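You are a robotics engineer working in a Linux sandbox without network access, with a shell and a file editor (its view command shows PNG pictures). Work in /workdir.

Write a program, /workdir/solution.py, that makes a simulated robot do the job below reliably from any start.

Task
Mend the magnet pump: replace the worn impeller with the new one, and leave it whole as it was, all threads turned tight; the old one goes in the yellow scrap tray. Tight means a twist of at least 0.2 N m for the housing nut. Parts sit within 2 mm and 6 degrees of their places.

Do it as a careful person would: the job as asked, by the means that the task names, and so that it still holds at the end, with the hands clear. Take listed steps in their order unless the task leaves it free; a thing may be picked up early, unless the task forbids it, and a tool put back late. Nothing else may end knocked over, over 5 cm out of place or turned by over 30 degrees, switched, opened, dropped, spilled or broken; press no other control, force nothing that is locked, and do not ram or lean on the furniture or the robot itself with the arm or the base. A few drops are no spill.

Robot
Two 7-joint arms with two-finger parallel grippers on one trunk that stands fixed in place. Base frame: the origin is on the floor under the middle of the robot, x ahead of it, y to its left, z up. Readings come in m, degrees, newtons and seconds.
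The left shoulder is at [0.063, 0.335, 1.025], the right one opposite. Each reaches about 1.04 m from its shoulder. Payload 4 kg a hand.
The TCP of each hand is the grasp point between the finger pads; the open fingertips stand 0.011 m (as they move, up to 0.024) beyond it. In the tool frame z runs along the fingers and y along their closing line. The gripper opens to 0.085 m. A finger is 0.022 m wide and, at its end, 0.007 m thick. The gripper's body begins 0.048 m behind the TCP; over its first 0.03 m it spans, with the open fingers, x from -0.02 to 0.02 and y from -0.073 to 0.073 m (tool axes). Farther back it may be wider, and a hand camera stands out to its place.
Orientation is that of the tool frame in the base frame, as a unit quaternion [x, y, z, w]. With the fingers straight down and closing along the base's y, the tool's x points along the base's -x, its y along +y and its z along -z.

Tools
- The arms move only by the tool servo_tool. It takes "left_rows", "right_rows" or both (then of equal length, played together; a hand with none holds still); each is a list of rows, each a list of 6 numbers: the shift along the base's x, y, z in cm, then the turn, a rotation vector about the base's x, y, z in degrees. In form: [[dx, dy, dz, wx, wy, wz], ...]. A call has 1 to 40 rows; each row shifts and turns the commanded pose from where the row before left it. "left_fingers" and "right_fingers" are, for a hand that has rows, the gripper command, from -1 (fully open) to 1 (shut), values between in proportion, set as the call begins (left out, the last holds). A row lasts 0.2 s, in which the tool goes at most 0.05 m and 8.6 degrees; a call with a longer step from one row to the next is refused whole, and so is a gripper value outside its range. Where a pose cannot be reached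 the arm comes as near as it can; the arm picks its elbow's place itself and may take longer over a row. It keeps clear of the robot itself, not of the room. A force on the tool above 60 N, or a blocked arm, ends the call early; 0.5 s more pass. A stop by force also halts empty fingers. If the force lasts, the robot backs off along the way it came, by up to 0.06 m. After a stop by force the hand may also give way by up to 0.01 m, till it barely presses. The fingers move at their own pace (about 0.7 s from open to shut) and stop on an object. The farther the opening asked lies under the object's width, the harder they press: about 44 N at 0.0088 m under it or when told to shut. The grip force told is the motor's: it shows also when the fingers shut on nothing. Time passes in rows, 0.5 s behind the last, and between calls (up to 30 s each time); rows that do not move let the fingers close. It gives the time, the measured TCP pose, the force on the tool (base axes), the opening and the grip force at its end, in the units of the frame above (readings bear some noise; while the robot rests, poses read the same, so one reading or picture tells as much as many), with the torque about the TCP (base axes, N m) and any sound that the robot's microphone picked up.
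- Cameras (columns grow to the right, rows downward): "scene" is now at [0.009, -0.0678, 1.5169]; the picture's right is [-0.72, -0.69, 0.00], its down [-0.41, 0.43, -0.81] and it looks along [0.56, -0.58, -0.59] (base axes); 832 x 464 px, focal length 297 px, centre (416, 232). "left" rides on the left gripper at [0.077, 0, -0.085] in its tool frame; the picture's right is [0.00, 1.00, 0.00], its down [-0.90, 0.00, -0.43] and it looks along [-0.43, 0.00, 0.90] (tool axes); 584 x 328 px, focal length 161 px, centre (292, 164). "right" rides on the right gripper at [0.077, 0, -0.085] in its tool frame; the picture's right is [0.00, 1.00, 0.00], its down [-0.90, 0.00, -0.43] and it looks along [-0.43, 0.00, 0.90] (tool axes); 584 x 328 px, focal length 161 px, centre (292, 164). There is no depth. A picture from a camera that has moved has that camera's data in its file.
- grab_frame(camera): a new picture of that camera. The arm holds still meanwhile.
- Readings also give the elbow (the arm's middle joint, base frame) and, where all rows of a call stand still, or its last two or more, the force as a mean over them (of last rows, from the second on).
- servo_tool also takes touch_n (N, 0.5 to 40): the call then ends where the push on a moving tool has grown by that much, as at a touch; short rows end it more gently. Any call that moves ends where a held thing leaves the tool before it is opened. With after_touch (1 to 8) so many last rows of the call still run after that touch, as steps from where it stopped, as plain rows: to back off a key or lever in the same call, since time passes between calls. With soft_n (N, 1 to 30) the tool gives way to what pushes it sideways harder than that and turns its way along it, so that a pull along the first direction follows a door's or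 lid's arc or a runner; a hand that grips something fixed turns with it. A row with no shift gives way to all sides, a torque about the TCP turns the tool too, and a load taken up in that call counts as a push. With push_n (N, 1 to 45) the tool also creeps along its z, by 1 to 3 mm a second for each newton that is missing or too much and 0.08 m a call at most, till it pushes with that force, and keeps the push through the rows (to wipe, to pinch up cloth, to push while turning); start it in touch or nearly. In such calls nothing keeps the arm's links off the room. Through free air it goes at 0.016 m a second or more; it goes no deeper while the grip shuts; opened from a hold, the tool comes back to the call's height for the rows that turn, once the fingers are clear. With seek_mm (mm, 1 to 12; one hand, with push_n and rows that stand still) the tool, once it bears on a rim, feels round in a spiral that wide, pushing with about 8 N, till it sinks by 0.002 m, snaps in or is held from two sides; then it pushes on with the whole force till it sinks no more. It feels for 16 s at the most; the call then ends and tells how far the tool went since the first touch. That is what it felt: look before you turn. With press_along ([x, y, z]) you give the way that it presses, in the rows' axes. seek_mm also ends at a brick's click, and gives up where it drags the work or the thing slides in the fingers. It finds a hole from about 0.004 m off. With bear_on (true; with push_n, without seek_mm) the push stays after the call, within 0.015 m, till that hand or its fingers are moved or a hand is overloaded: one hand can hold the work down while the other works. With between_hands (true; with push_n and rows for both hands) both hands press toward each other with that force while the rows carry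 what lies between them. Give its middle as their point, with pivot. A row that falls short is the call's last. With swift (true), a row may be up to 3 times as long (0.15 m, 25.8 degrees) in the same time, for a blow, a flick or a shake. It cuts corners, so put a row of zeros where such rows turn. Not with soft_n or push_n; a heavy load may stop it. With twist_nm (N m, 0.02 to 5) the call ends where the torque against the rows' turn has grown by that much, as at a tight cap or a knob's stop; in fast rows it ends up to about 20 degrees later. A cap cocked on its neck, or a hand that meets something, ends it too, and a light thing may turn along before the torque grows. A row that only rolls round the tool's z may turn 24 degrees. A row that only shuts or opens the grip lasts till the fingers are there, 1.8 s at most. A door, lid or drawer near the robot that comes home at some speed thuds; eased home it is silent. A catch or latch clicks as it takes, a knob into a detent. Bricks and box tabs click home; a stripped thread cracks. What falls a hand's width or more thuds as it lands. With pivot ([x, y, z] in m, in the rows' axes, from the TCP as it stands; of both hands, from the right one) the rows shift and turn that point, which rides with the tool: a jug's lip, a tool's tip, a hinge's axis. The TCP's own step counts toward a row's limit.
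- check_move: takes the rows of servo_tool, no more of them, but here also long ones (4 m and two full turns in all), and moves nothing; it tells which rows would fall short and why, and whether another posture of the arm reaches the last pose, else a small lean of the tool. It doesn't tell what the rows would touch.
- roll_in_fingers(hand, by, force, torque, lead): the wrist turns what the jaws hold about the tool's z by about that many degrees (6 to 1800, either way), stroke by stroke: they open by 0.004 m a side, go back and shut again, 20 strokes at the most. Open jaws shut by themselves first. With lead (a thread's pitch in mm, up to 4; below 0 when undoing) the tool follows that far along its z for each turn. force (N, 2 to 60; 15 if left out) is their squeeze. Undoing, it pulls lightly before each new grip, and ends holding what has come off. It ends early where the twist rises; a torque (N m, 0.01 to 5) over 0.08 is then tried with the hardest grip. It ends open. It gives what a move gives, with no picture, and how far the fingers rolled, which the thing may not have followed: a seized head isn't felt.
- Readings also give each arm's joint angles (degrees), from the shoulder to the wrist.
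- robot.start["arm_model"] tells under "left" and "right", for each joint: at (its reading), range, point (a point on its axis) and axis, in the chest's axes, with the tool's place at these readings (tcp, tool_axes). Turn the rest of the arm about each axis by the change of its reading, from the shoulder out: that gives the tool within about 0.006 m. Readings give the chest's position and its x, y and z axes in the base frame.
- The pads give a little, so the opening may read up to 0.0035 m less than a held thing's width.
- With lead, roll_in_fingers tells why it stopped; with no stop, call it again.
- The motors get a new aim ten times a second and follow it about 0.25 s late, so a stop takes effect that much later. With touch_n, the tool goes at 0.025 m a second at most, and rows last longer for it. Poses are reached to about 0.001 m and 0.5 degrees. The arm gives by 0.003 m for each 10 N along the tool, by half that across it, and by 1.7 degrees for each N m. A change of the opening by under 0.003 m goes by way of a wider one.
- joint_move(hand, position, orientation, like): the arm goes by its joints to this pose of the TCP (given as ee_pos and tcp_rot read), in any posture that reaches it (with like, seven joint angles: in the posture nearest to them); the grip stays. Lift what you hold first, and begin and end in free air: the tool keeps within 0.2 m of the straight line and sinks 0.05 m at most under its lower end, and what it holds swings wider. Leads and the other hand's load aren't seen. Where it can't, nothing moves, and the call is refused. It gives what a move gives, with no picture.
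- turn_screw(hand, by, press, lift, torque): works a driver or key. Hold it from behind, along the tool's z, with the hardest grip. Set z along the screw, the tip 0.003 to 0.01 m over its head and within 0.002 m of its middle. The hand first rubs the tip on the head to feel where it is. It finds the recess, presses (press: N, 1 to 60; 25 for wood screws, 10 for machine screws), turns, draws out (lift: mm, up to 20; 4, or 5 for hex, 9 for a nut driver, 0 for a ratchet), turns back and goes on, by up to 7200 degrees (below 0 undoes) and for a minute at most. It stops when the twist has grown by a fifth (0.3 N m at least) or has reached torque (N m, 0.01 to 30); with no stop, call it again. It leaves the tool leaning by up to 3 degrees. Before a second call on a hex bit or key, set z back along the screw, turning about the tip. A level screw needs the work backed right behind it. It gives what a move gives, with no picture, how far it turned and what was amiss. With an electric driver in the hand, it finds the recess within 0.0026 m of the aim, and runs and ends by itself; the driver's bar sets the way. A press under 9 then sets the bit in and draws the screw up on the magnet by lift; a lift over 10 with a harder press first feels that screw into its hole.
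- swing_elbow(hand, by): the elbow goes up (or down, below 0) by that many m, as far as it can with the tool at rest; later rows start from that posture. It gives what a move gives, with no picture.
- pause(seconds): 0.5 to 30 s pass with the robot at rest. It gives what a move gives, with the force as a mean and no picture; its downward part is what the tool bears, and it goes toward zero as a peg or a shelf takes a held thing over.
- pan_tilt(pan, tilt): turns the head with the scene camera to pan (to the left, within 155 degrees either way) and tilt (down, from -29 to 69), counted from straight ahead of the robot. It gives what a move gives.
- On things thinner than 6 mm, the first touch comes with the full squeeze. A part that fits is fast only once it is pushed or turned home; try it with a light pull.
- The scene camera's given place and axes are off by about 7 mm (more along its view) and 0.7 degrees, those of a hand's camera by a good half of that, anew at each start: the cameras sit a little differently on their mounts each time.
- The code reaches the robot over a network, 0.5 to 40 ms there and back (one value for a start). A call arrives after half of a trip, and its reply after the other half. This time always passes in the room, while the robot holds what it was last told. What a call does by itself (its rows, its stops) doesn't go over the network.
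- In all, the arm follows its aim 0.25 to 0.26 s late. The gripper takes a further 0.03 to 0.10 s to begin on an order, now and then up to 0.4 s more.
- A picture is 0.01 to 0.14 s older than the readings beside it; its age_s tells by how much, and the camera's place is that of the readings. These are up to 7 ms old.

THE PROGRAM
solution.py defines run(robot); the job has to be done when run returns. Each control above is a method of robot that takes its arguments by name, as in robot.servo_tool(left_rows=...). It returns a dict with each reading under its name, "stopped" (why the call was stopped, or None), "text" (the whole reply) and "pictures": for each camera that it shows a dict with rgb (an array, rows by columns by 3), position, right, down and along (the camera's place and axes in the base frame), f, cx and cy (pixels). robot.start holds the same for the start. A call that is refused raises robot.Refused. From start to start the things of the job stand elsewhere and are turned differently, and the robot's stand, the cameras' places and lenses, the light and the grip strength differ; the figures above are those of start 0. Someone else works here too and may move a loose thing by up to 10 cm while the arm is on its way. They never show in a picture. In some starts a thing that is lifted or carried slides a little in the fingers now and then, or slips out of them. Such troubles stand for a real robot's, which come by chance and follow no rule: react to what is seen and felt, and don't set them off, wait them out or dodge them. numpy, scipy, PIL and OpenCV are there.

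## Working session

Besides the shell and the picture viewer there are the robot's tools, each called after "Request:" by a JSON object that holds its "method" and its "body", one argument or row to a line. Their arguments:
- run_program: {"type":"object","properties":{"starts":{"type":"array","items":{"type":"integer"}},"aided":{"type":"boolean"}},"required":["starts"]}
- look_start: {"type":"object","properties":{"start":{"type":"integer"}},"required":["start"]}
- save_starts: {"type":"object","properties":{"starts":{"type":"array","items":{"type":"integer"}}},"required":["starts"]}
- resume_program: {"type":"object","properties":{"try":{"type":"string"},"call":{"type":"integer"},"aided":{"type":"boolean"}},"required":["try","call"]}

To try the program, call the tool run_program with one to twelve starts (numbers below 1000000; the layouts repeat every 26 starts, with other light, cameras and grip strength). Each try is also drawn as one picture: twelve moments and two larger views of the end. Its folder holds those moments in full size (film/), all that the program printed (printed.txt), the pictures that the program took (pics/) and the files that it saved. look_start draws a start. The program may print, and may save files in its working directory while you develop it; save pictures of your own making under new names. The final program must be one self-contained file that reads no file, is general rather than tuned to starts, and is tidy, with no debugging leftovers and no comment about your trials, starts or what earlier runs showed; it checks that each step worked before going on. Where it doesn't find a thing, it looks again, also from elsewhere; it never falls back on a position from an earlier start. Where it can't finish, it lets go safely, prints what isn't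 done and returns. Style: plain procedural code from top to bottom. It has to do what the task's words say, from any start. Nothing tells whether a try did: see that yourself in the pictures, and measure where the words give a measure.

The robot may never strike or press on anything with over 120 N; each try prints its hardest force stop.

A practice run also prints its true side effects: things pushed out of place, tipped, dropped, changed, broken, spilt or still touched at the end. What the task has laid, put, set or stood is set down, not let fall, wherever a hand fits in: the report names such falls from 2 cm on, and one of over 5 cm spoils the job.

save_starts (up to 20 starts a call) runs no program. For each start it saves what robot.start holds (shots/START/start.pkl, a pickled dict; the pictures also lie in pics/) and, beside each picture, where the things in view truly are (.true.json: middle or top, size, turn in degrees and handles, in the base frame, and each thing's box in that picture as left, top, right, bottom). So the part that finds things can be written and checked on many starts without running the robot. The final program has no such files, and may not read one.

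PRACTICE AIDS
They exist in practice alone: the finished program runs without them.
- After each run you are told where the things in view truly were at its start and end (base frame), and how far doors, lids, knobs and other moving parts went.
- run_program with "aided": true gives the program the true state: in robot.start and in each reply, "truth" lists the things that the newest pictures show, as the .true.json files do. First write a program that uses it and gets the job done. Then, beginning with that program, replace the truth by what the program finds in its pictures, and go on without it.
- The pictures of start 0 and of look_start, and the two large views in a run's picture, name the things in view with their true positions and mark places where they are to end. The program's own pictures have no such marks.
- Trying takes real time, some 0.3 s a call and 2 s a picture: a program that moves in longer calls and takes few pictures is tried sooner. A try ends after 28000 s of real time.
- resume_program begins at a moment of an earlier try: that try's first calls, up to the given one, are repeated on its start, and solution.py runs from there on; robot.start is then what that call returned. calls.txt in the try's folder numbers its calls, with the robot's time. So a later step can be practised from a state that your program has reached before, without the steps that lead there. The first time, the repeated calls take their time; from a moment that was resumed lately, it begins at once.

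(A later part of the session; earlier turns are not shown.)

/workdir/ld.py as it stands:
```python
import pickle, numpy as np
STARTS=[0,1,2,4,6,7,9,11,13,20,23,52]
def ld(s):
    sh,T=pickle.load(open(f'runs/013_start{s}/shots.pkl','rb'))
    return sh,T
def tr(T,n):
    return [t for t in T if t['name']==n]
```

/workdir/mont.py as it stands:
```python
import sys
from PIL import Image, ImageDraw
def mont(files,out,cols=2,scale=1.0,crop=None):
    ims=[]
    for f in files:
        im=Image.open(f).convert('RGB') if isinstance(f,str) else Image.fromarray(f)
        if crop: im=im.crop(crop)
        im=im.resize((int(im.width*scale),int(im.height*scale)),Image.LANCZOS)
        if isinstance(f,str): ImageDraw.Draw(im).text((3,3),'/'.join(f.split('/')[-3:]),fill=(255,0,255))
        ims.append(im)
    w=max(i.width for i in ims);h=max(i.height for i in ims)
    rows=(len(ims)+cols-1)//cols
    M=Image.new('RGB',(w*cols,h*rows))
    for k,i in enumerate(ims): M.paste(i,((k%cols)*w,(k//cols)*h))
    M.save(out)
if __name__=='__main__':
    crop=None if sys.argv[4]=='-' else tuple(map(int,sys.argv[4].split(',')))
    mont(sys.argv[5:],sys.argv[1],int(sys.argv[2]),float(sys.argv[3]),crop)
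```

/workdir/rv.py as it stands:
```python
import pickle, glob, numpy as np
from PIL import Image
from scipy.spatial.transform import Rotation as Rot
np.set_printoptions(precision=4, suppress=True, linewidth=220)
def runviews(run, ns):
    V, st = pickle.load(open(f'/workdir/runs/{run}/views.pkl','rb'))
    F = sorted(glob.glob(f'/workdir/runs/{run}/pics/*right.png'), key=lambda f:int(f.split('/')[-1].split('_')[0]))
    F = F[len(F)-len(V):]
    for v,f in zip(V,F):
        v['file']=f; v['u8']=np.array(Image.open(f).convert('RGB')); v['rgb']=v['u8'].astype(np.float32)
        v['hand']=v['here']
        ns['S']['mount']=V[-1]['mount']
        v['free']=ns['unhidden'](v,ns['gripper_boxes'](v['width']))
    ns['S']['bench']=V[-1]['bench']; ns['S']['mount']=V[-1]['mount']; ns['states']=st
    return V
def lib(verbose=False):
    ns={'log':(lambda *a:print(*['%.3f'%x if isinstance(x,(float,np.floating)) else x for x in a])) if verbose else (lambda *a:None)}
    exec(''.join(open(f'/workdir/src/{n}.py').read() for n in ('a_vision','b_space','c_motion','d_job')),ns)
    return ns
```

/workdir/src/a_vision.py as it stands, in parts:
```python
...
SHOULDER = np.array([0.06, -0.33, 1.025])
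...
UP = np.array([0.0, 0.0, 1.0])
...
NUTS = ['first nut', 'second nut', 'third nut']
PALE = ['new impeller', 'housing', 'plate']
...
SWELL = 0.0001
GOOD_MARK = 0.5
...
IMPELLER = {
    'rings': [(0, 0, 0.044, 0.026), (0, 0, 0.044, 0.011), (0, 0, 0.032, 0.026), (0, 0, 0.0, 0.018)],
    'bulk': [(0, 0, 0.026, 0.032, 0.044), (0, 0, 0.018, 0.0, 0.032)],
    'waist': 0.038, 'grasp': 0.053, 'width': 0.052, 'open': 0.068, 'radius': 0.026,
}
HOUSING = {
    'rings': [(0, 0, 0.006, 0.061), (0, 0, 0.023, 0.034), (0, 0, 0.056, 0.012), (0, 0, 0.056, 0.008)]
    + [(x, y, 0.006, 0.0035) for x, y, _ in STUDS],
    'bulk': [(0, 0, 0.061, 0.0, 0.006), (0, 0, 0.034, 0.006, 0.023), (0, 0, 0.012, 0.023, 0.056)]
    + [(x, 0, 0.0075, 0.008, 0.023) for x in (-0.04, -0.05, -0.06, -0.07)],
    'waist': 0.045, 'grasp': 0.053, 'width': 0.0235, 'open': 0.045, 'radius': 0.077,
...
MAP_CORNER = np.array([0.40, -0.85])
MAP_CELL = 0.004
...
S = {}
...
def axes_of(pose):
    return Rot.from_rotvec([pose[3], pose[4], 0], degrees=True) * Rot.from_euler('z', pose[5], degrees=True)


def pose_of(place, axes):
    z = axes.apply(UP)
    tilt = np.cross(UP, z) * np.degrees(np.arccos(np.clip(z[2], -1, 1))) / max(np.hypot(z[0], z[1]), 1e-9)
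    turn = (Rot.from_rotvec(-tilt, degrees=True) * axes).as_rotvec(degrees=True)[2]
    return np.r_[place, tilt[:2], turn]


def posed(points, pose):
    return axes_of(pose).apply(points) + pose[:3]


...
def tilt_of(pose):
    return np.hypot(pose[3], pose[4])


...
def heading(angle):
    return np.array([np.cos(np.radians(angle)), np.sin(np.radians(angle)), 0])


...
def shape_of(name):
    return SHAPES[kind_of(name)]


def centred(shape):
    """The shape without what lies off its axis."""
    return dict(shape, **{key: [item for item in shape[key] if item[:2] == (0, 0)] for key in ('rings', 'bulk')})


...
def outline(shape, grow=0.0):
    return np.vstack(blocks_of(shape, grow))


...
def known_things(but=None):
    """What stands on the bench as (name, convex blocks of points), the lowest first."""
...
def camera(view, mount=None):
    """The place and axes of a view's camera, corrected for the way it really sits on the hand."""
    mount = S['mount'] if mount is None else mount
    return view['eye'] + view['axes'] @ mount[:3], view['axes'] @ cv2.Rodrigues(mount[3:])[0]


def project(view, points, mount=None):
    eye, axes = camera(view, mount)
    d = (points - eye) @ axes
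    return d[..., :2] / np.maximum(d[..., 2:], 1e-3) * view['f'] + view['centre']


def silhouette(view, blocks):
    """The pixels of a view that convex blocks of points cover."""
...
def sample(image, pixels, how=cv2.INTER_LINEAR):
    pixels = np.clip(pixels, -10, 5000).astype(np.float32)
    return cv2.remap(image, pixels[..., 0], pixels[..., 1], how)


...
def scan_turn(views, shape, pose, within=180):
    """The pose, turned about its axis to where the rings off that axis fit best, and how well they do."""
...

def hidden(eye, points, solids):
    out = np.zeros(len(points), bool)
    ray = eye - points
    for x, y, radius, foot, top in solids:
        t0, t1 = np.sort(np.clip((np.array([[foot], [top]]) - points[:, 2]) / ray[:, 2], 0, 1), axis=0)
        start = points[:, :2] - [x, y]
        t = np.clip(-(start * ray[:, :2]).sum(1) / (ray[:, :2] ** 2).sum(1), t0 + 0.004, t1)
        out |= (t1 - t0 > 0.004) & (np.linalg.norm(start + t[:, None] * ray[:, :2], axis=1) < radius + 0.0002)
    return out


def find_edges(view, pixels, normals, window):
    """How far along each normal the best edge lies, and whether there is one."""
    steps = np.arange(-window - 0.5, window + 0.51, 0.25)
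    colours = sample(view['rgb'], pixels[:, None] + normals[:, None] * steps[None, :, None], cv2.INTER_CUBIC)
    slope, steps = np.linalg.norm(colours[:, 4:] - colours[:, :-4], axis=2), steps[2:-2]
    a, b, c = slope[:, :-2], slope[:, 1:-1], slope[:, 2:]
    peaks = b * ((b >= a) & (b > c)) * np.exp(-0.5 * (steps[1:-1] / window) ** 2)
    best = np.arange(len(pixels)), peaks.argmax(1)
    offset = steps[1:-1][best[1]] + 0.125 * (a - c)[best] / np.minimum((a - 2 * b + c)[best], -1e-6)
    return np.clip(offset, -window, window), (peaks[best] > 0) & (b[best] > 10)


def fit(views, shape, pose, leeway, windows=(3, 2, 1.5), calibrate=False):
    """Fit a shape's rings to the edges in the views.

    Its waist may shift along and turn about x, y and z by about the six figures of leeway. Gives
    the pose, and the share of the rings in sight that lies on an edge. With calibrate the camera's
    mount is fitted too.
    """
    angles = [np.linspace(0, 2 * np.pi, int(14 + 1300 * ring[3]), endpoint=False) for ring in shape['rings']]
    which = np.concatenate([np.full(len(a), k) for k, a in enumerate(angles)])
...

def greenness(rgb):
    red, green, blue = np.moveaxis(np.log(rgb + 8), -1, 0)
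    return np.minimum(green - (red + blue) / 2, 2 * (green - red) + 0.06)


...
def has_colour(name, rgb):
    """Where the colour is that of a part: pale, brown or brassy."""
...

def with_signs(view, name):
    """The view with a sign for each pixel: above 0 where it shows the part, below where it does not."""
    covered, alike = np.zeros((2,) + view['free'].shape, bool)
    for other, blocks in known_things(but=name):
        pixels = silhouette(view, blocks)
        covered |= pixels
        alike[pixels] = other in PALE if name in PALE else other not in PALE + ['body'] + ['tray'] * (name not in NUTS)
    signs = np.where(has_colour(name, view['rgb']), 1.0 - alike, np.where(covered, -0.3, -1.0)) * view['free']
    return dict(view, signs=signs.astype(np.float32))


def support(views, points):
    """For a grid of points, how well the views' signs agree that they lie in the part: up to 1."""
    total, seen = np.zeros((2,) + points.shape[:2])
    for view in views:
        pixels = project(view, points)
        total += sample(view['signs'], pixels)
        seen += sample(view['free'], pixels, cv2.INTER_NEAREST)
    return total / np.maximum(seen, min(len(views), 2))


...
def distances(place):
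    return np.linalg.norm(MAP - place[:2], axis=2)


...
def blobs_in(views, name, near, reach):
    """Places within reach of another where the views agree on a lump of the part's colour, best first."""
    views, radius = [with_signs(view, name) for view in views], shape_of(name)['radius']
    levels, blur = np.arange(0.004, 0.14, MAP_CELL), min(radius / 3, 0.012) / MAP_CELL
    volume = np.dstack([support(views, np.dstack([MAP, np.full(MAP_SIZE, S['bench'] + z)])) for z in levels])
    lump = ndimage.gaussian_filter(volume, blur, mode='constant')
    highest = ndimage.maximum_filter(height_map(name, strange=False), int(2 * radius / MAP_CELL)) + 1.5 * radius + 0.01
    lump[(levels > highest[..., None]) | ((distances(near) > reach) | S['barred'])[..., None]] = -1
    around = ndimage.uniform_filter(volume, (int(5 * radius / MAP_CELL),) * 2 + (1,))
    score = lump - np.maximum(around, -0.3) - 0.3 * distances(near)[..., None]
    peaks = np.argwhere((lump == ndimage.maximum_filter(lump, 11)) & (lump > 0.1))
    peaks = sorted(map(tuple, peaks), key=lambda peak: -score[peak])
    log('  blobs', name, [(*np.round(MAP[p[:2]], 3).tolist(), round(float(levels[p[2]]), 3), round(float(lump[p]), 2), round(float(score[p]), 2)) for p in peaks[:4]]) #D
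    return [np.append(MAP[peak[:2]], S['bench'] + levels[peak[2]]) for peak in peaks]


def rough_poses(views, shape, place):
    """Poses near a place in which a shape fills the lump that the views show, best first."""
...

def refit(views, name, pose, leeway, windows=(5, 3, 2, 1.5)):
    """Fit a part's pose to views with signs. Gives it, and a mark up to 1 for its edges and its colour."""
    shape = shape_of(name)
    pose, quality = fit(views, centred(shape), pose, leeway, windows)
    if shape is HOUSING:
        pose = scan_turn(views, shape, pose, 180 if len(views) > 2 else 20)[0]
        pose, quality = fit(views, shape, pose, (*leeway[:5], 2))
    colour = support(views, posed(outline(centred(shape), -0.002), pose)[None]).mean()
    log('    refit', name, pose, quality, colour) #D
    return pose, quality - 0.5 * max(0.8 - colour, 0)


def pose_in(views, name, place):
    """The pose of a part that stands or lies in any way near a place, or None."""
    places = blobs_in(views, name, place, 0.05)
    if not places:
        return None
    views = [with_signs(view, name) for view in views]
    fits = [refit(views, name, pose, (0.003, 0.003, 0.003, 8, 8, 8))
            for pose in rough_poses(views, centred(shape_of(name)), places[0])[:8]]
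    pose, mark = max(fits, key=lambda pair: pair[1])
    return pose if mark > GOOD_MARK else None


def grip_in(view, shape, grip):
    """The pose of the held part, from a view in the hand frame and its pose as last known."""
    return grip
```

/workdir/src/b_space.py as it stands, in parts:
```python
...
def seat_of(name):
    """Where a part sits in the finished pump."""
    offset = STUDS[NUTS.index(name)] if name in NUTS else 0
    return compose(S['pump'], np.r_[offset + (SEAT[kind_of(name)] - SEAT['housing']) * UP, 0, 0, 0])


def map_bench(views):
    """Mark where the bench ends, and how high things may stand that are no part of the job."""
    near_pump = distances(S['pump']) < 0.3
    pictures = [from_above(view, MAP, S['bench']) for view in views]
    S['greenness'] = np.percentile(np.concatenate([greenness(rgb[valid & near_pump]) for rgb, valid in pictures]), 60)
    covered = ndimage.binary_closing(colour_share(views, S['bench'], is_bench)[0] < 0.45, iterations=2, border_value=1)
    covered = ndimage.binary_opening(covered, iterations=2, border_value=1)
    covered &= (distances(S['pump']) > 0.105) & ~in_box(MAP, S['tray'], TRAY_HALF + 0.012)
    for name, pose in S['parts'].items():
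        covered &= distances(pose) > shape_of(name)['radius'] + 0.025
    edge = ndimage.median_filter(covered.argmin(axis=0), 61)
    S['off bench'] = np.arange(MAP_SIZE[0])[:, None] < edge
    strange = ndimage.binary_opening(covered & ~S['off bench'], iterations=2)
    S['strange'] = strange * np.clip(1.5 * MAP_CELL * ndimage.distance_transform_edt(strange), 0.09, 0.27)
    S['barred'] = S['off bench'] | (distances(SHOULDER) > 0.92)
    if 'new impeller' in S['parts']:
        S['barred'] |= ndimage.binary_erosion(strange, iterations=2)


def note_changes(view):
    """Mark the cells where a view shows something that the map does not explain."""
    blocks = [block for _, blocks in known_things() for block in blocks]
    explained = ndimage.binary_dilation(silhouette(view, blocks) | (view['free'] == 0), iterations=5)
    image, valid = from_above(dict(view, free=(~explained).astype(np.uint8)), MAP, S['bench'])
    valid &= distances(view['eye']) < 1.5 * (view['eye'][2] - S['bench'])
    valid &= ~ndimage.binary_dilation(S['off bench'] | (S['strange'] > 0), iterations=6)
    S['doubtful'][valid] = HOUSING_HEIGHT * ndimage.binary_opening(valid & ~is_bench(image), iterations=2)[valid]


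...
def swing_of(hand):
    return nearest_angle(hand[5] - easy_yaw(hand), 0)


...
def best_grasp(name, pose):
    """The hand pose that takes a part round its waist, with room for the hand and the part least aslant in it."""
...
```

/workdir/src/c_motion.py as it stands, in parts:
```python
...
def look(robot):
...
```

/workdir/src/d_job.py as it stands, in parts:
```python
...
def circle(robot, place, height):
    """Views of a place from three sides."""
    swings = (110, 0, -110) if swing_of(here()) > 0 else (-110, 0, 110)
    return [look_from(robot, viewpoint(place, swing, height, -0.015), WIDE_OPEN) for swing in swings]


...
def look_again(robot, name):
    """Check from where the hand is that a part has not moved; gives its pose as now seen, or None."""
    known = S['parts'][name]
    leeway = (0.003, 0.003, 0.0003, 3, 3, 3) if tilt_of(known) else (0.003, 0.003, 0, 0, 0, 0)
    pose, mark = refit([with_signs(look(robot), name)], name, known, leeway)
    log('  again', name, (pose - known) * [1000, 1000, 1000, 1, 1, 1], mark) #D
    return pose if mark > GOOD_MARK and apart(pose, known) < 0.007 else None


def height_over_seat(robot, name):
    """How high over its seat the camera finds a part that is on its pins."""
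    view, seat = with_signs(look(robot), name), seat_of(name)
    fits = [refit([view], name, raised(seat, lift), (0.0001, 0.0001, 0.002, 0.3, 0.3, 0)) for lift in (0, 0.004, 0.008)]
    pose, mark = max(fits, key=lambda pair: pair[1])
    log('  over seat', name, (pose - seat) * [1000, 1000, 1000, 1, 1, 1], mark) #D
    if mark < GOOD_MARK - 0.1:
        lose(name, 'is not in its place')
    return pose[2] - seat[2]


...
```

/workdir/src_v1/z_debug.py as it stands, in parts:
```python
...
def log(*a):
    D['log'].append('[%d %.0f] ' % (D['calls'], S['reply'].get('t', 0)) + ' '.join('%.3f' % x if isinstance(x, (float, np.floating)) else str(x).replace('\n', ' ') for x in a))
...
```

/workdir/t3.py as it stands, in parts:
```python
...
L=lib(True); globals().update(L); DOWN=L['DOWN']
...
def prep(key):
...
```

View /workdir/pics/a.png

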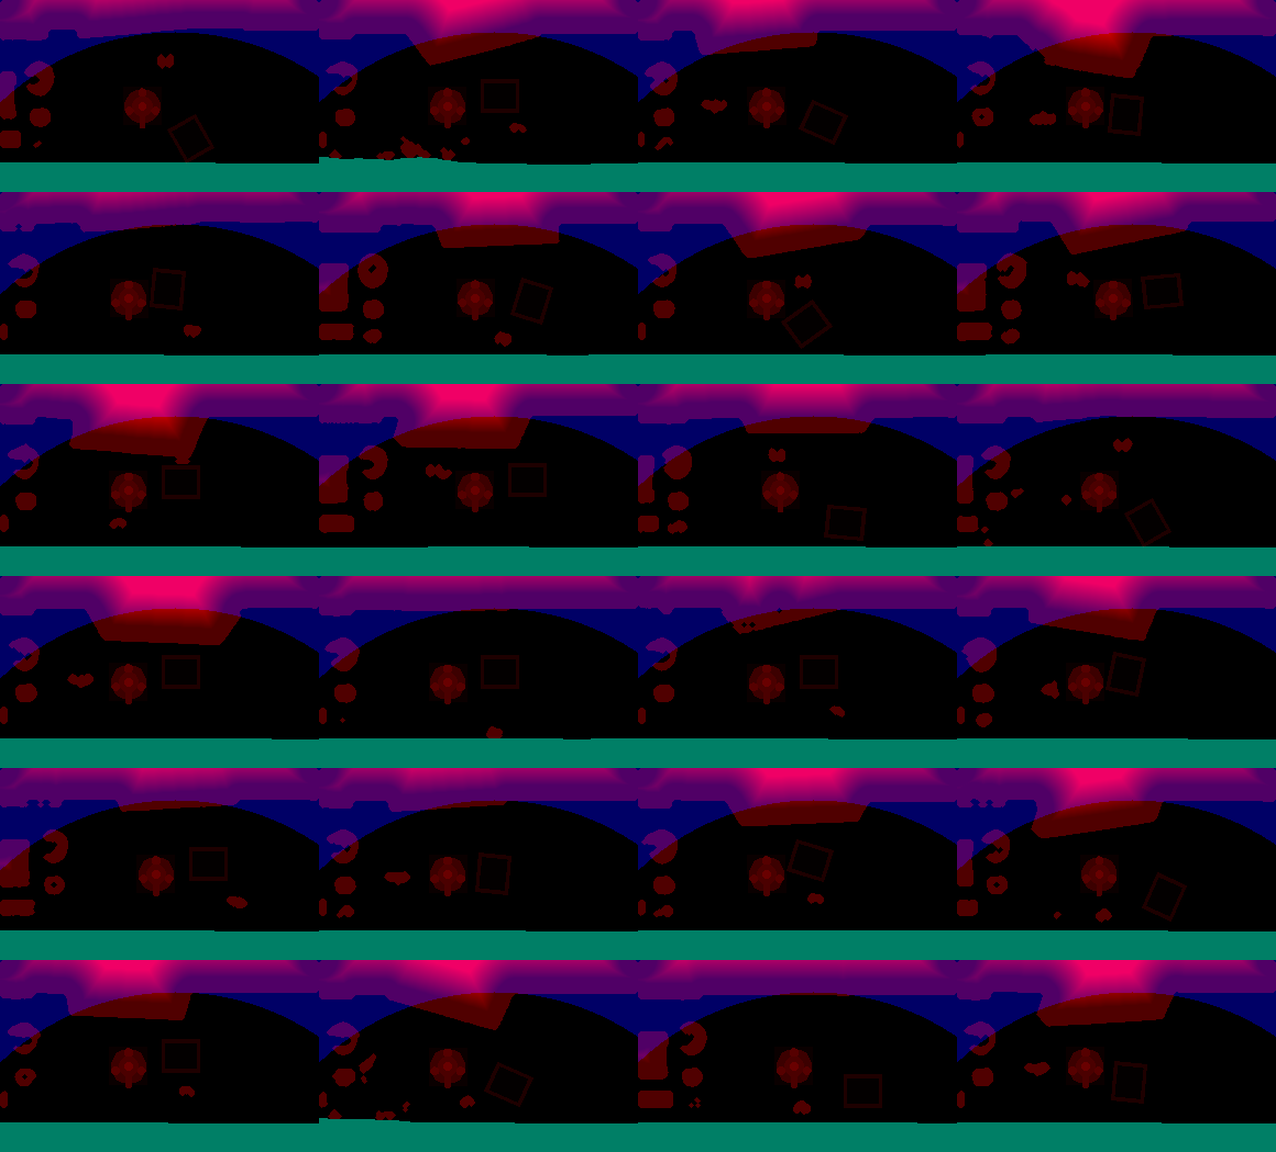

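```bash
cd /workdir && python3 - <<'E'
s=open('/workdir/src/a_vision.py').read()
a=s.index('def with_signs'); b=s.index('def support(')
s=s[:a]+'''def with_signs(view, name):
    """The view with a sign for each pixel: 1 where it shows the part, below 0 where it does not, and
    0 where that colour may be something else's."""
    eye, axes = camera(view)
    rows, columns = np.indices(view['free'].shape)
    rays = np.dstack([(np.dstack([columns, rows]) - view['centre']) / view['f'], np.ones(rows.shape)]) @ axes.T
    ground = eye + rays * (S['bench'] - eye[2]) / np.minimum(rays[..., 2:], -1e-6)
    alike = sample(1.0 * ~S['barred'], (ground[..., 1::-1] - MAP_CORNER[::-1]) / MAP_CELL) < 0.5
    covered = np.zeros(alike.shape, bool)
    others = PALE if name in PALE else NUTS + ['worn impeller'] + ['tray'] * (name in NUTS)
    for other, blocks in known_things(but=name):
        pixels = silhouette(view, blocks)
        covered |= pixels
        alike[pixels] = other in others
    signs = np.where(has_colour(name, view['rgb']), 1.0 - alike, np.where(covered, -0.3, -1.0))
    return dict(view, signs=signs * view['free'])


'''+s[b:]
a=s.index('def refit'); b=s.index('def grip_in(')
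s=s[:a]+'''def refit(views, name, pose, leeway, windows=(5, 3, 2, 1.5)):
    """Fit a part's pose to views. Gives it, and a mark up to 1 for how well its edges and colour agree."""
    shape = shape_of(name)
    top = posed(outline(shape), pose)[:, 2].max() + 0.005
    over = [block for other, blocks in known_things(but=name) for block in blocks
            if block[:, 2].max() > top and other != 'tray']
    views = [dict(view, free=view['free'] * ~silhouette(view, over)) for view in views]
    pose, quality = fit(views, centred(shape), pose, leeway, windows)
    if shape is HOUSING:
        pose = scan_turn(views, shape, pose, 180 if len(views) > 2 else 20)[0]
        pose, quality = fit(views, shape, pose, (*leeway[:5], 2))
    views = [dict(view, signs=1.0 * has_colour(name, view['rgb']) * view['free']) for view in views]
    colour = support(views, posed(outline(centred(shape), -0.002), pose)[None]).mean()
    log('    refit', name, pose, quality, colour) #D
    return pose, quality - max(0.85 - colour, 0)


def pose_in(views, name, place):
    """The pose of a part that stands or lies in any way near a place, or None."""
    places = blobs_in(views, name, place, 0.05)
    if not places:
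        return None
    poses = rough_poses([with_signs(view, name) for view in views], centred(shape_of(name)), places[0])
    pose, mark = max((refit(views, name, pose, (0.003, 0.003, 0.003, 8, 8, 8)) for pose in poses[:8]),
                     key=lambda pair: pair[1])
    return pose if mark > GOOD_MARK else None


'''+s[b:]
s=s.replace("    lump[(levels > highest[..., None]) | ((distances(near) > reach) | S['barred'])[..., None]] = -1","    outside = (distances(near) > reach) | (distances(SHOULDER) > 0.92) | S['barred']\n    lump[(levels > highest[..., None]) | outside[..., None]] = -1")
open('/workdir/src/a_vision.py','w').write(s)
s=open('/workdir/src/b_space.py').read()
a=s.index("    S['barred'] = S['off bench']"); b=s.index('def note_changes')
s=s[:a]+'''    # Parts are not looked for off the bench or on other things; at first the new impeller is one of the small ones.
    S['barred'] = S['off bench'] | ndimage.binary_opening(strange, iterations=2 if 'new impeller' in S['parts'] else 16)


'''+s[b:]
open('/workdir/src/b_space.py','w').write(s)
s=open('/workdir/src/d_job.py').read()
s=s.replace("refit([with_signs(look(robot), name)], name","refit([look(robot)], name").replace("with_signs(look(robot), name), seat_of(name)","look(robot), seat_of(name)")
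open('/workdir/src/d_job.py','w').write(s)
E
python3 t3.py 2>&1 | grep -v '^tray\|^pump' | sed 's/leaflet.*//' | paste - - | cut -c1-200
cat > t4.py <<'E'
from t3 import *
for key,idx in (('016_start8',(20,21,22)),('016_start12',(19,20,21))):
    V,T=prep(key); vs=[V[i] for i in idx]; t=time.time()
    tt=[x for x in vs[0]['truth'] if x['name']=='new impeller'][0]; print(tt)
    B=blobs_in(vs,'new impeller',np.array(tt['centre']),1); print(time.time()-t)
    p=pose_in(vs,'new impeller',B[0]); print(p,posed(.022*UP,p),tilt_of(p),time.time()-t)
    t=time.time(); S['parts']['new impeller']=p; map_bench(V[:6]); g=best_grasp('new impeller',p); print('grasp',g,swing_of(g),time.time()-t)
E
python3 t4.py
```

```text
0 true [ 0.86  -0.292  0.747] 	  blobs new impeller [(0.704, 0.258, 0.02, 0.86, 1.02), (0.864, -0.294, 0.028, 0.77, 1.02), (0.768, 0.254, 0.016, 0.72, 0.87), (0.968, -0.182, 0.032, 0.2, 0.43)]
1 true [ 0.63  -0.401  0.747] 	  blobs new impeller [(0.632, -0.402, 0.036, 0.97, 1.19), (0.872, -0.098, 0.016, 0.34, 0.59), (0.564, -0.018, 0.012, 0.35, 0.58), (0.564, -0.046, 0.024, 0.34, 0.57)]
2 true [0.712 0.01  0.747] 	  blobs new impeller [(0.708, 0.006, 0.044, 0.84, 1.09), (0.896, 0.054, 0.032, 0.61, 0.83), (0.936, -0.326, 0.016, 0.38, 0.59), (0.72, -0.074, 0.128, 0.23, 0.5)]
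4 true [ 0.661 -0.02   0.747] 	  blobs new impeller [(0.66, -0.022, 0.04, 0.92, 1.18), (0.836, 0.162, 0.036, 0.86, 1.05), (0.684, -0.086, 0.12, 0.33, 0.6), (0.68, -0.154, 0.116, 0.11, 0.4)]
6 true [ 0.597 -0.377  0.747] 	  blobs new impeller [(0.596, -0.378, 0.036, 0.97, 1.2), (0.972, -0.278, 0.016, 0.31, 0.53), (0.976, -0.358, 0.02, 0.13, 0.33), (0.836, 0.162, 0.012, 0.12, 0.31)]
7 true [ 0.57  -0.35   0.747] 	  blobs new impeller [(0.572, -0.354, 0.032, 0.87, 1.12), (0.7, 0.21, 0.024, 0.91, 1.07), (0.804, 0.21, 0.032, 0.82, 0.98), (0.84, 0.07, 0.02, 0.7, 0.9)]
9 true [ 0.767 -0.29   0.747] 	  blobs new impeller [(0.768, -0.29, 0.036, 0.98, 1.23), (0.832, 0.162, 0.028, 0.91, 1.1), (0.868, -0.094, 0.016, 0.29, 0.54), (0.752, -0.226, 0.104, 0.21, 0.49)]
11 true [ 0.778 -0.139  0.747] 	  blobs new impeller [(0.78, -0.138, 0.028, 0.92, 1.18), (0.696, 0.21, 0.024, 0.95, 1.11), (0.804, 0.21, 0.032, 0.89, 1.05), (0.848, 0.074, 0.016, 0.62, 0.81)]
13 true [ 0.595 -0.137  0.747] 	  blobs new impeller [(0.596, -0.134, 0.036, 0.94, 1.2), (0.876, 0.022, 0.028, 0.66, 0.88)]
20 true [ 0.776 -0.13   0.747] 	  blobs new impeller [(0.776, -0.13, 0.04, 0.96, 1.22), (0.692, 0.214, 0.024, 0.96, 1.11), (0.804, 0.21, 0.032, 0.9, 1.05), (0.836, 0.066, 0.02, 0.8, 0.99)]
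23 true [ 0.826 -0.206  0.747] 	  blobs new impeller [(0.828, -0.206, 0.036, 0.97, 1.24), (0.696, 0.258, 0.02, 0.88, 1.04), (0.836, 0.114, 0.024, 0.78, 0.97), (0.768, 0.254, 0.016, 0.8, 0.81)]
52 true [ 0.86  -0.292  0.747] 	  blobs new impeller [(0.86, -0.29, 0.036, 0.97, 1.22), (0.836, 0.126, 0.028, 0.96, 1.15), (0.692, 0.258, 0.02, 0.9, 1.06), (0.768, 0.254, 0.016, 0.79, 0.78)]
016_start3 true [ 0.714 -0.003  0.747] 	  blobs new impeller [(0.716, -0.006, 0.048, 0.94, 1.2), (0.832, 0.166, 0.028, 0.93, 1.12), (0.72, -0.074, 0.12, 0.4, 0.68), (0.876, -0.082, 0.016, 0.41, 0.66)]
016_start5 true [ 0.532 -0.323  0.747] 	  blobs new impeller [(0.536, -0.322, 0.028, 0.94, 1.16), (0.836, 0.162, 0.024, 0.75, 0.94)]
016_start8 true [ 0.608 -0.4    0.747] 	  blobs new impeller [(0.608, -0.398, 0.036, 0.97, 1.2), (0.928, -0.206, 0.02, 0.87, 1.04), (0.836, 0.162, 0.028, 0.76, 0.96), (0.892, -0.082, 0.02, 0.6, 0.84)]
016_start10 true [ 0.681 -0.056  0.747] 	  blobs new impeller [(0.676, -0.054, 0.036, 0.8, 1.06), (0.872, -0.362, 0.016, 0.45, 0.68), (0.836, 0.162, 0.02, 0.48, 0.67), (0.792, 0.162, 0.016, 0.4, 0.6)]
016_start12 true [ 0.613 -0.527  0.747] 	  blobs new impeller [(0.616, -0.526, 0.036, 0.96, 1.18), (0.692, 0.214, 0.024, 0.95, 1.11), (0.804, 0.21, 0.028, 0.9, 1.05), (0.844, 0.074, 0.02, 0.83, 1.02)]
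016_start14 true [0.698 0.003 0.747] 	  blobs new impeller [(0.696, 0.006, 0.04, 0.84, 1.09), (0.836, 0.162, 0.024, 0.63, 0.82), (0.708, -0.074, 0.124, 0.31, 0.58), (0.708, -0.15, 0.128, 0.12, 0.42)]
016_start15 true [ 0.624 -0.331  0.747] 	  blobs new impeller [(0.624, -0.33, 0.032, 0.93, 1.18), (0.836, 0.162, 0.02, 0.56, 0.76), (0.896, -0.078, 0.016, 0.34, 0.58), (0.912, -0.478, 0.016, 0.25, 0.4
016_start16 true [ 0.568 -0.232  0.747] 	  blobs new impeller [(0.568, -0.23, 0.036, 0.98, 1.23), (0.84, 0.13, 0.024, 0.94, 1.13), (0.696, 0.258, 0.02, 0.89, 1.05), (0.856, -0.014, 0.02, 0.78, 1.01)]
016_start17 true [ 0.622 -0.361  0.747] 	  blobs new impeller [(0.624, -0.362, 0.036, 0.95, 1.19), (0.904, 0.034, 0.02, 0.8, 1.01), (0.82, 0.17, 0.048, 0.53, 0.72), (0.888, -0.35, 0.016, 0.42, 0.64)]
016_start18 true [ 0.587 -0.235  0.747] 	  blobs new impeller [(0.588, -0.234, 0.036, 0.97, 1.23), (0.856, -0.334, 0.016, 0.59, 0.82), (0.836, 0.162, 0.02, 0.54, 0.74), (0.728, 0.114, 0.012, 0.45, 0.6
016_start19 true [ 0.568 -0.286  0.747] 	  blobs new impeller [(0.568, -0.286, 0.032, 0.98, 1.24), (0.692, 0.21, 0.024, 0.95, 1.11), (0.836, 0.07, 0.024, 0.91, 1.11), (0.804, 0.21, 0.028, 0.93, 1.08)]
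016_start21 true [ 0.701 -0.003  0.747] 	  blobs new impeller [(0.7, -0.006, 0.048, 0.79, 1.05), (0.868, -0.034, 0.016, 0.47, 0.71), (0.712, -0.074, 0.12, 0.34, 0.61), (0.888, -0.43, 0.012, 0.15, 0.35
{'name': 'new impeller', 'centre': [0.686, 0.075, 0.748], 'size': [0.052, 0.052, 0.044], 'yaw': 133.0, 'tilt': 75, 'foot_top_z': [0.709, 0.788]}
  blobs new impeller [(0.82, 0.158, 0.028, 0.95, 1.2), (0.688, 0.074, 0.024, 0.9, 1.2), (0.892, -0.07, 0.02, 0.68, 0.9), (0.916, -0.178, 0.02, 0.67, 0.86)]
0.3225235939025879
  blobs new impeller [(0.82, 0.158, 0.028, 0.95, 1.25)]
    refit new impeller [ 0.7839  0.1556  0.7568  1.173  82.6741  0.814 ] 0.286 0.884
    refit new impeller [  0.8217   0.1918   0.7803 120.2626  -8.4184  -5.5488] 0.370 0.915
    refit new impeller [ 0.8009  0.1604  0.7371  0.448  49.6892 12.4259] 0.360 0.902
    refit new impeller [  0.8323   0.1436   0.7514 -66.8677 -36.9919  -2.7613] 0.480 0.825
    refit new impeller [  0.8197   0.1667   0.7734  63.5731 -88.9368 -13.6055] 0.275 0.832
    refit new impeller [   0.8032    0.1428    0.778  -115.7192   81.6642   -6.9776] 0.388 0.886
    refit new impeller [ 0.7726  0.1657  0.7643 34.5255 68.9022  2.0563] 0.236 0.827
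    refit new impeller [ 0.8183  0.1952  0.7452 80.6007  0.1518  2.5781] 0.291 0.821Traceback (most recent call last):
  File "/workdir/t4.py", line 6, in <module>
    p=pose_in(vs,'new impeller',B[0]); print(p,posed(.022*UP,p),tilt_of(p),time.time()-t)
                                               ~~~~~^^^^^^^^^^^
  File "<string>", line 101, in posed
  File "<string>", line 90, in axes_of
TypeError: 'NoneType' object is not subscriptable
```

```bash
cd /workdir && python3 - <<'E'
s=open('/workdir/src/a_vision.py').read()
s=s.replace("score = lump - np.maximum(around, -0.3) - 0.3 * distances(near)[..., None]","score = lump - np.maximum(around, -0.3) - (0.4 * distances(near) + 2 * np.maximum(distances(SHOULDER) - 0.8, 0))[..., None]")
open('/workdir/src/a_vision.py','w').write(s)
E
python3 t4.py 2>&1 | cut -c1-200
```

```text
{'name': 'new impeller', 'centre': [0.686, 0.075, 0.748], 'size': [0.052, 0.052, 0.044], 'yaw': 133.0, 'tilt': 75, 'foot_top_z': [0.709, 0.788]}
  blobs new impeller [(0.688, 0.074, 0.024, 0.9, 1.2), (0.82, 0.158, 0.028, 0.95, 0.98), (0.892, -0.07, 0.02, 0.68, 0.74), (0.916, -0.178, 0.02, 0.67, 0.69)]
0.3325982093811035
  blobs new impeller [(0.688, 0.074, 0.024, 0.9, 1.2)]
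    refit new impeller [  0.6837   0.0542   0.734  -71.4152  22.3346  -1.3206] 0.529 0.906
    refit new impeller [   0.6853    0.0738    0.775   -52.4601  165.3657 -142.9415] 0.353 0.796
    refit new impeller [   0.6767    0.0702    0.7769 -108.2144  127.6865   60.5681] 0.431 0.653
    refit new impeller [  0.7127   0.0768   0.7376  -6.3242 -74.4299  -7.5299] 0.336 0.778
    refit new impeller [ 0.68    0.0678  0.719  -6.6271  6.0291  2.5744] 0.374 0.663
    refit new impeller [   0.713     0.0759    0.7552    6.6203 -100.0045   12.4985] 0.319 0.737
    refit new impeller [   0.6866    0.0653    0.767  -149.2745  -42.4165  -30.7687] 0.525 0.795
    refit new impeller [  0.7049   0.0927   0.729   29.8469 -38.1431 -13.5207] 0.403 0.720
[  0.6837   0.0542   0.734  -71.4152  22.3346  -1.3206] [0.69   0.0744 0.7398] 74.82625579628991 1.6322214603424072
grasp [   0.6943    0.088     0.7511    9.71     -3.0367 -107.3667] 39.24943035896945 0.26023387908935547
{'name': 'new impeller', 'centre': [0.742, -0.065, 0.748], 'size': [0.052, 0.052, 0.044], 'yaw': -29.0, 'tilt': 75, 'foot_top_z': [0.715, 0.782]}
  blobs new impeller [(0.74, -0.066, 0.024, 0.9, 1.2), (0.828, 0.062, 0.024, 0.94, 1.05), (0.696, 0.21, 0.024, 0.95, 0.95), (0.784, 0.206, 0.02, 0.91, 0.78)]
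0.24892401695251465
  blobs new impeller [(0.74, -0.066, 0.024, 0.9, 1.2)]
    refit new impeller [ 0.7201 -0.0622  0.7211  7.6861 78.7441 -3.1204] 0.817 0.962
    refit new impeller [  0.7211  -0.0625   0.7426  10.735  101.1761 -10.7377] 0.546 0.935
    refit new impeller [  0.733   -0.064    0.772  -37.2172 163.1725  -1.2887] 0.488 0.820
    refit new impeller [  0.744   -0.0884   0.7583 -86.6813  -8.1647  -1.7486] 0.511 0.765
    refit new impeller [  0.7474  -0.0585   0.7638 145.1036 -73.4795  48.2697] 0.506 0.835
    refit new impeller [  0.7463  -0.0401   0.7526  81.8254 -29.1508  38.1512] 0.426 0.737
    refit new impeller [  0.7555  -0.088    0.719  -48.8823 -25.7369  12.9992] 0.441 0.804
    refit new impeller [  0.7659  -0.0571   0.727   18.702  -51.7511  11.4004] 0.448 0.771
[ 0.7201 -0.0622  0.7211  7.6861 78.7441 -3.1204] [ 0.7416 -0.0643  0.7253] 79.11827876776745 1.5302526950836182
Traceback (most recent call last):
  File "/workdir/t4.py", line 7, in <module>
    t=time.time(); S['parts']['new impeller']=p; map_bench(V[:6]); g=best_grasp('new impeller',p); print('grasp',g,swing_of(g),time.time()-t)
                                                                     ~~~~~~~~~~^^^^^^^^^^^^^^^^^^
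  File "<string>", line 686, in best_grasp
RuntimeError: the new impeller lies where the hand cannot take it
```

```bash
cd /workdir && python3 - <<'E'
s=open('/workdir/src/a_vision.py').read()
a=s.index('def fit(views'); b=s.index('def greenness(')
s=s[:a]+'''def edges_of(shape, eye):
    """Points on a shape's rings and on the flanks of its cylinders as seen from an eye in its frame,
    with the outward way, the way along the edge and the number of the ring or cylinder for each."""
    edges = []
    for k, (x, y, z, radius) in enumerate(shape['rings']):
        for angle in np.linspace(0, 360, int(14 + 1300 * radius), endpoint=False):
            edges.append([x, y, z, radius, angle, 0, k])
    for k, (_, _, radius, foot, top) in enumerate(centred(shape)['bulk']):
        half = np.degrees(np.arccos(min(radius / np.hypot(eye[0], eye[1]), 1)))
        steps = int(250 * (top - foot) * np.hypot(eye[0], eye[1]) / np.linalg.norm(eye)) * (half > 30)
        for z in np.linspace(foot, top, steps + 2)[1:-1]:
            edges += [[0, 0, z, radius, np.degrees(np.arctan2(eye[1], eye[0])) + side, 1, len(shape['rings']) + k]
                      for side in (-half, half)]
    edges = np.array(edges)
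    outward = heading(edges[:, 4]).T
    along = np.where(edges[:, 5:6] > 0, UP, np.cross(UP, outward))
    return edges[:, :3] + edges[:, 3:4] * outward, outward, along, edges[:, 6].astype(int)


def fit(views, shape, pose, leeway, windows=(3, 2, 1.5), calibrate=False):
    """Fit a shape's edges to those in the views.

    Its waist may shift along and turn about x, y and z by about the six figures of leeway. Gives
    the pose, and the share of the edges in sight that was found. With calibrate the camera's mount
    is fitted too.
    """
    waist, axes = shape['waist'] * UP, axes_of(pose).as_matrix()
    swells = [SWELL] * (len(shape['rings']) + len(centred(shape)['bulk']))
    spread = np.r_[leeway[:3], np.radians(leeway[3:]), [0.01 * calibrate] * 6, swells]
    free = spread > 0

    def unpack(step):
        x = np.zeros(len(spread))
        x[free] = step * spread[free]
        turned = cv2.Rodrigues(x[3:6])[0] @ axes
        return pose[:3] + x[:3] + (axes - turned) @ waist, turned, S['mount'] + x[6:12], x[12:, None]

    def misfit(step, matches):
        foot, turned, mount, swell = unpack(step)
        gaps = [((project(view, (points + outward * swell[which]) @ turned.T + foot, mount) - at) * normals).sum(1)
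                for view, points, outward, which, at, normals in matches]
        return np.concatenate(gaps + [0.3 * step])

    step = np.zeros(free.sum())
    for window in windows:
        foot, turned, mount, swell = unpack(step)
        matches, in_sight = [], 0
        for view in views:
            eye = (camera(view, mount)[0] - foot) @ turned
            points, outward, along, which = edges_of(shape, eye)
            world = (points + outward * swell[which]) @ turned.T + foot
            pixels = project(view, world, mount)
            tangent = project(view, world + 1e-4 * along @ turned.T, mount) - pixels
            normals = tangent[:, ::-1] * [1, -1] / np.linalg.norm(tangent, axis=1)[:, None].clip(1e-9)
            offset, found = find_edges(view, pixels, normals, window)
            visible = sample(view['free'], pixels[None], cv2.INTER_NEAREST)[0] > 0
            visible &= ~hidden(eye, points, shape['bulk'])
            at = pixels + normals * offset[:, None]
            matches.append((view, *(item[visible & found] for item in (points, outward, which, at, normals))))
            in_sight += visible.sum()
        step = least_squares(misfit, step, args=(matches,), loss='soft_l1', f_scale=window / 6, max_nfev=12).x
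    foot, turned, mount, _ = unpack(step)
    if calibrate:
        S['mount'] = mount
    on_edge = (np.abs(misfit(step, matches)[:-len(step)]) < 0.6).sum()
    return pose_of(foot, Rot.from_matrix(turned)), on_edge / max(in_sight, 0.3 * len(points))


'''+s[b:]
s=s.replace("np.sin(np.radians(angle)), 0])","np.sin(np.radians(angle)), 0 * angle])")
a=s.index('def hidden('); b=s.index('def find_edges(')
s=s[:a]+'''def hidden(eye, points, cylinders):
    """Which points the cylinders hide from an eye."""
    out, ray = np.zeros(len(points), bool), eye - points
    for x, y, radius, foot, top in cylinders:
        ends = np.array([[foot + 0.0003], [top - 0.0003]])
        t0, t1 = np.sort(np.clip((ends - points[:, 2]) / ray[:, 2], 0, 1), axis=0)
        start = points[:, :2] - [x, y]
        t = np.clip(-(start * ray[:, :2]).sum(1) / (ray[:, :2] ** 2).sum(1), t0, t1)
        out |= (t1 > t0) & (np.linalg.norm(start + t[:, None] * ray[:, :2], axis=1) < radius - 0.00005)
    return out


'''+s[b:]
open('/workdir/src/a_vision.py','w').write(s)
E
cat > draw.py <<'E'
import numpy as np, cv2
def overlay(L,view,shape,pose,half=45,scale=5):
    eye=L['posed'](L['camera'](view)[0],L['inverse'](pose))
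    P,_,_,_=L['edges_of'](shape,eye); vis=~L['hidden'](eye,P,shape['bulk'])
    px=L['project'](view,L['posed'](P,pose)); c=np.round(px.mean(0)).astype(int)
    im=np.pad(view['rgb']*(0.7+0.3*view['free'][...,None]),((200,200),(200,200),(0,0))).astype(np.uint8)
    c=np.clip(c,0,[583,327])
    im=cv2.resize(im[c[1]+200-half:c[1]+200+half,c[0]+200-half:c[0]+200+half],None,fx=scale,fy=scale,interpolation=cv2.INTER_CUBIC)
    for p in px[vis]:
        q=((p-c+half+.5)*scale).astype(int); cv2.circle(im,(int(q[0]),int(q[1])),1,(255,0,0),-1)
    return im
E
cat > t4.py <<'E'
from t3 import *
from draw import overlay
ims=[]
for key,idx in (('016_start8',(20,21,22)),('016_start12',(19,20,21)),('016_start8',(17,20,24,25,26))):
    V,T=prep(key); vs=[V[i] for i in idx]; t=time.time()
    tt=[x for x in vs[0]['truth'] if x['name']=='new impeller'][0]; print(tt)
    B=blobs_in(vs,'new impeller',np.array(tt['centre']),1); print(time.time()-t)
    p=pose_in(vs,'new impeller',B[0]); print(p,posed(.022*UP,p),tilt_of(p),time.time()-t)
    ims+=[overlay(L,v,IMPELLER,p,30,6) for v in vs[:3]]
mont(ims,'pics/a.png',3)
E
python3 t4.py 2>&1 | cut -c1-200
```

```text
{'name': 'new impeller', 'centre': [0.686, 0.075, 0.748], 'size': [0.052, 0.052, 0.044], 'yaw': 133.0, 'tilt': 75, 'foot_top_z': [0.709, 0.788]}
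  blobs new impeller [(0.688, 0.074, 0.024, 0.9, 1.2), (0.82, 0.158, 0.028, 0.95, 0.98), (0.892, -0.07, 0.02, 0.68, 0.74), (0.916, -0.178, 0.02, 0.67, 0.69)]
0.4020512104034424
  blobs new impeller [(0.688, 0.074, 0.024, 0.9, 1.2)]
    refit new impeller [  0.6802   0.0551   0.7361 -71.0878  23.5196  -6.2217] 0.570 0.972
    refit new impeller [   0.6843    0.0714    0.7829 -127.8076  115.5388  -45.4729] 0.383 0.786
    refit new impeller [  0.6759   0.0681   0.787  -77.7035 146.5556  51.2781] 0.395 0.627
    refit new impeller [  0.7132   0.0758   0.7363  -4.6567 -78.1633  -2.8708] 0.372 0.805
    refit new impeller [ 0.6808  0.0686  0.7158 -5.8522  6.5241 -0.7772] 0.381 0.699
    refit new impeller [   0.7128    0.0752    0.7515   -6.7424 -100.1072   -5.2908] 0.351 0.782
    refit new impeller [   0.6863    0.0656    0.7654 -150.0181  -40.2405  -36.9686] 0.538 0.809
    refit new impeller [  0.7054   0.0923   0.7273  28.1261 -38.7898  -5.6978] 0.423 0.751
[  0.6802   0.0551   0.7361 -71.0878  23.5196  -6.2217] [0.6868 0.0752 0.7418] 74.87759917136079 2.017442464828491
{'name': 'new impeller', 'centre': [0.742, -0.065, 0.748], 'size': [0.052, 0.052, 0.044], 'yaw': -29.0, 'tilt': 75, 'foot_top_z': [0.715, 0.782]}
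  blobs new impeller [(0.74, -0.066, 0.024, 0.9, 1.2), (0.828, 0.062, 0.024, 0.94, 1.05), (0.696, 0.21, 0.024, 0.95, 0.95), (0.784, 0.206, 0.02, 0.91, 0.78)]
0.3777751922607422
  blobs new impeller [(0.74, -0.066, 0.024, 0.9, 1.2)]
    refit new impeller [ 0.72   -0.0624  0.7213  7.9576 78.7695 -4.096 ] 0.812 0.962
    refit new impeller [  0.7209  -0.0626   0.7429  10.0302 101.1339  -8.9517] 0.572 0.936
    refit new impeller [  0.7338  -0.0643   0.7623 -48.9663 162.1442   5.7249] 0.579 0.810
    refit new impeller [  0.7454  -0.0887   0.7538 -87.2175  -9.4139   5.2046] 0.524 0.794
    refit new impeller [   0.7482   -0.0587    0.7616   98.2931 -130.7946   -9.3097] 0.448 0.753
    refit new impeller [  0.7513  -0.0416   0.7484  82.4382 -31.7245   5.5053] 0.448 0.823
    refit new impeller [  0.7584  -0.0878   0.7222 -49.0506 -30.7654 -11.9925] 0.401 0.759
    refit new impeller [  0.7655  -0.0572   0.7259  18.5918 -50.8707   8.0605] 0.478 0.784
[ 0.72   -0.0624  0.7213  7.9576 78.7695 -4.096 ] [ 0.7415 -0.0645  0.7254] 79.17039557039159 2.0065014362335205
{'name': 'new impeller', 'centre': [0.686, 0.075, 0.748], 'size': [0.052, 0.052, 0.044], 'yaw': 133.0, 'tilt': 75, 'foot_top_z': [0.709, 0.788]}
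  blobs new impeller [(0.688, 0.074, 0.028, 0.83, 1.13), (0.8, 0.154, 0.02, 0.78, 0.86), (0.924, -0.194, 0.024, 0.87, 0.85), (0.892, -0.07, 0.02, 0.73, 0.78)]
0.4891629219055176
  blobs new impeller [(0.688, 0.074, 0.028, 0.83, 1.13)]
    refit new impeller [  0.6776   0.0555   0.7429 -69.5123  29.4015 -17.1406] 0.703 0.891
    refit new impeller [   0.6901    0.0727    0.7677 -147.0181  -75.5257    5.0281] 0.316 0.729
    refit new impeller [   0.7195    0.0742    0.7692    2.5051 -112.2672   -7.2241] 0.248 0.700
    refit new impeller [  0.7129   0.0752   0.7429  -2.1281 -76.3748   2.4545] 0.312 0.719
    refit new impeller [   0.7004    0.0833    0.7729   63.0485 -133.0221   -8.424 ] 0.251 0.682
    refit new impeller [ 0.6742  0.1024  0.7473 76.7639 36.5814  3.8947] 0.235 0.712
    refit new impeller [   0.6819    0.0559    0.7618 -103.7377   31.0488   -1.6618] 0.371 0.731
    refit new impeller [ 0.6711  0.0943  0.7671 91.3808 77.1483 11.7195] 0.243 0.680
[  0.6776   0.0555   0.7429 -69.5123  29.4015 -17.1406] [0.6859 0.0751 0.7484] 75.47451483390158 2.8895809650421143
```

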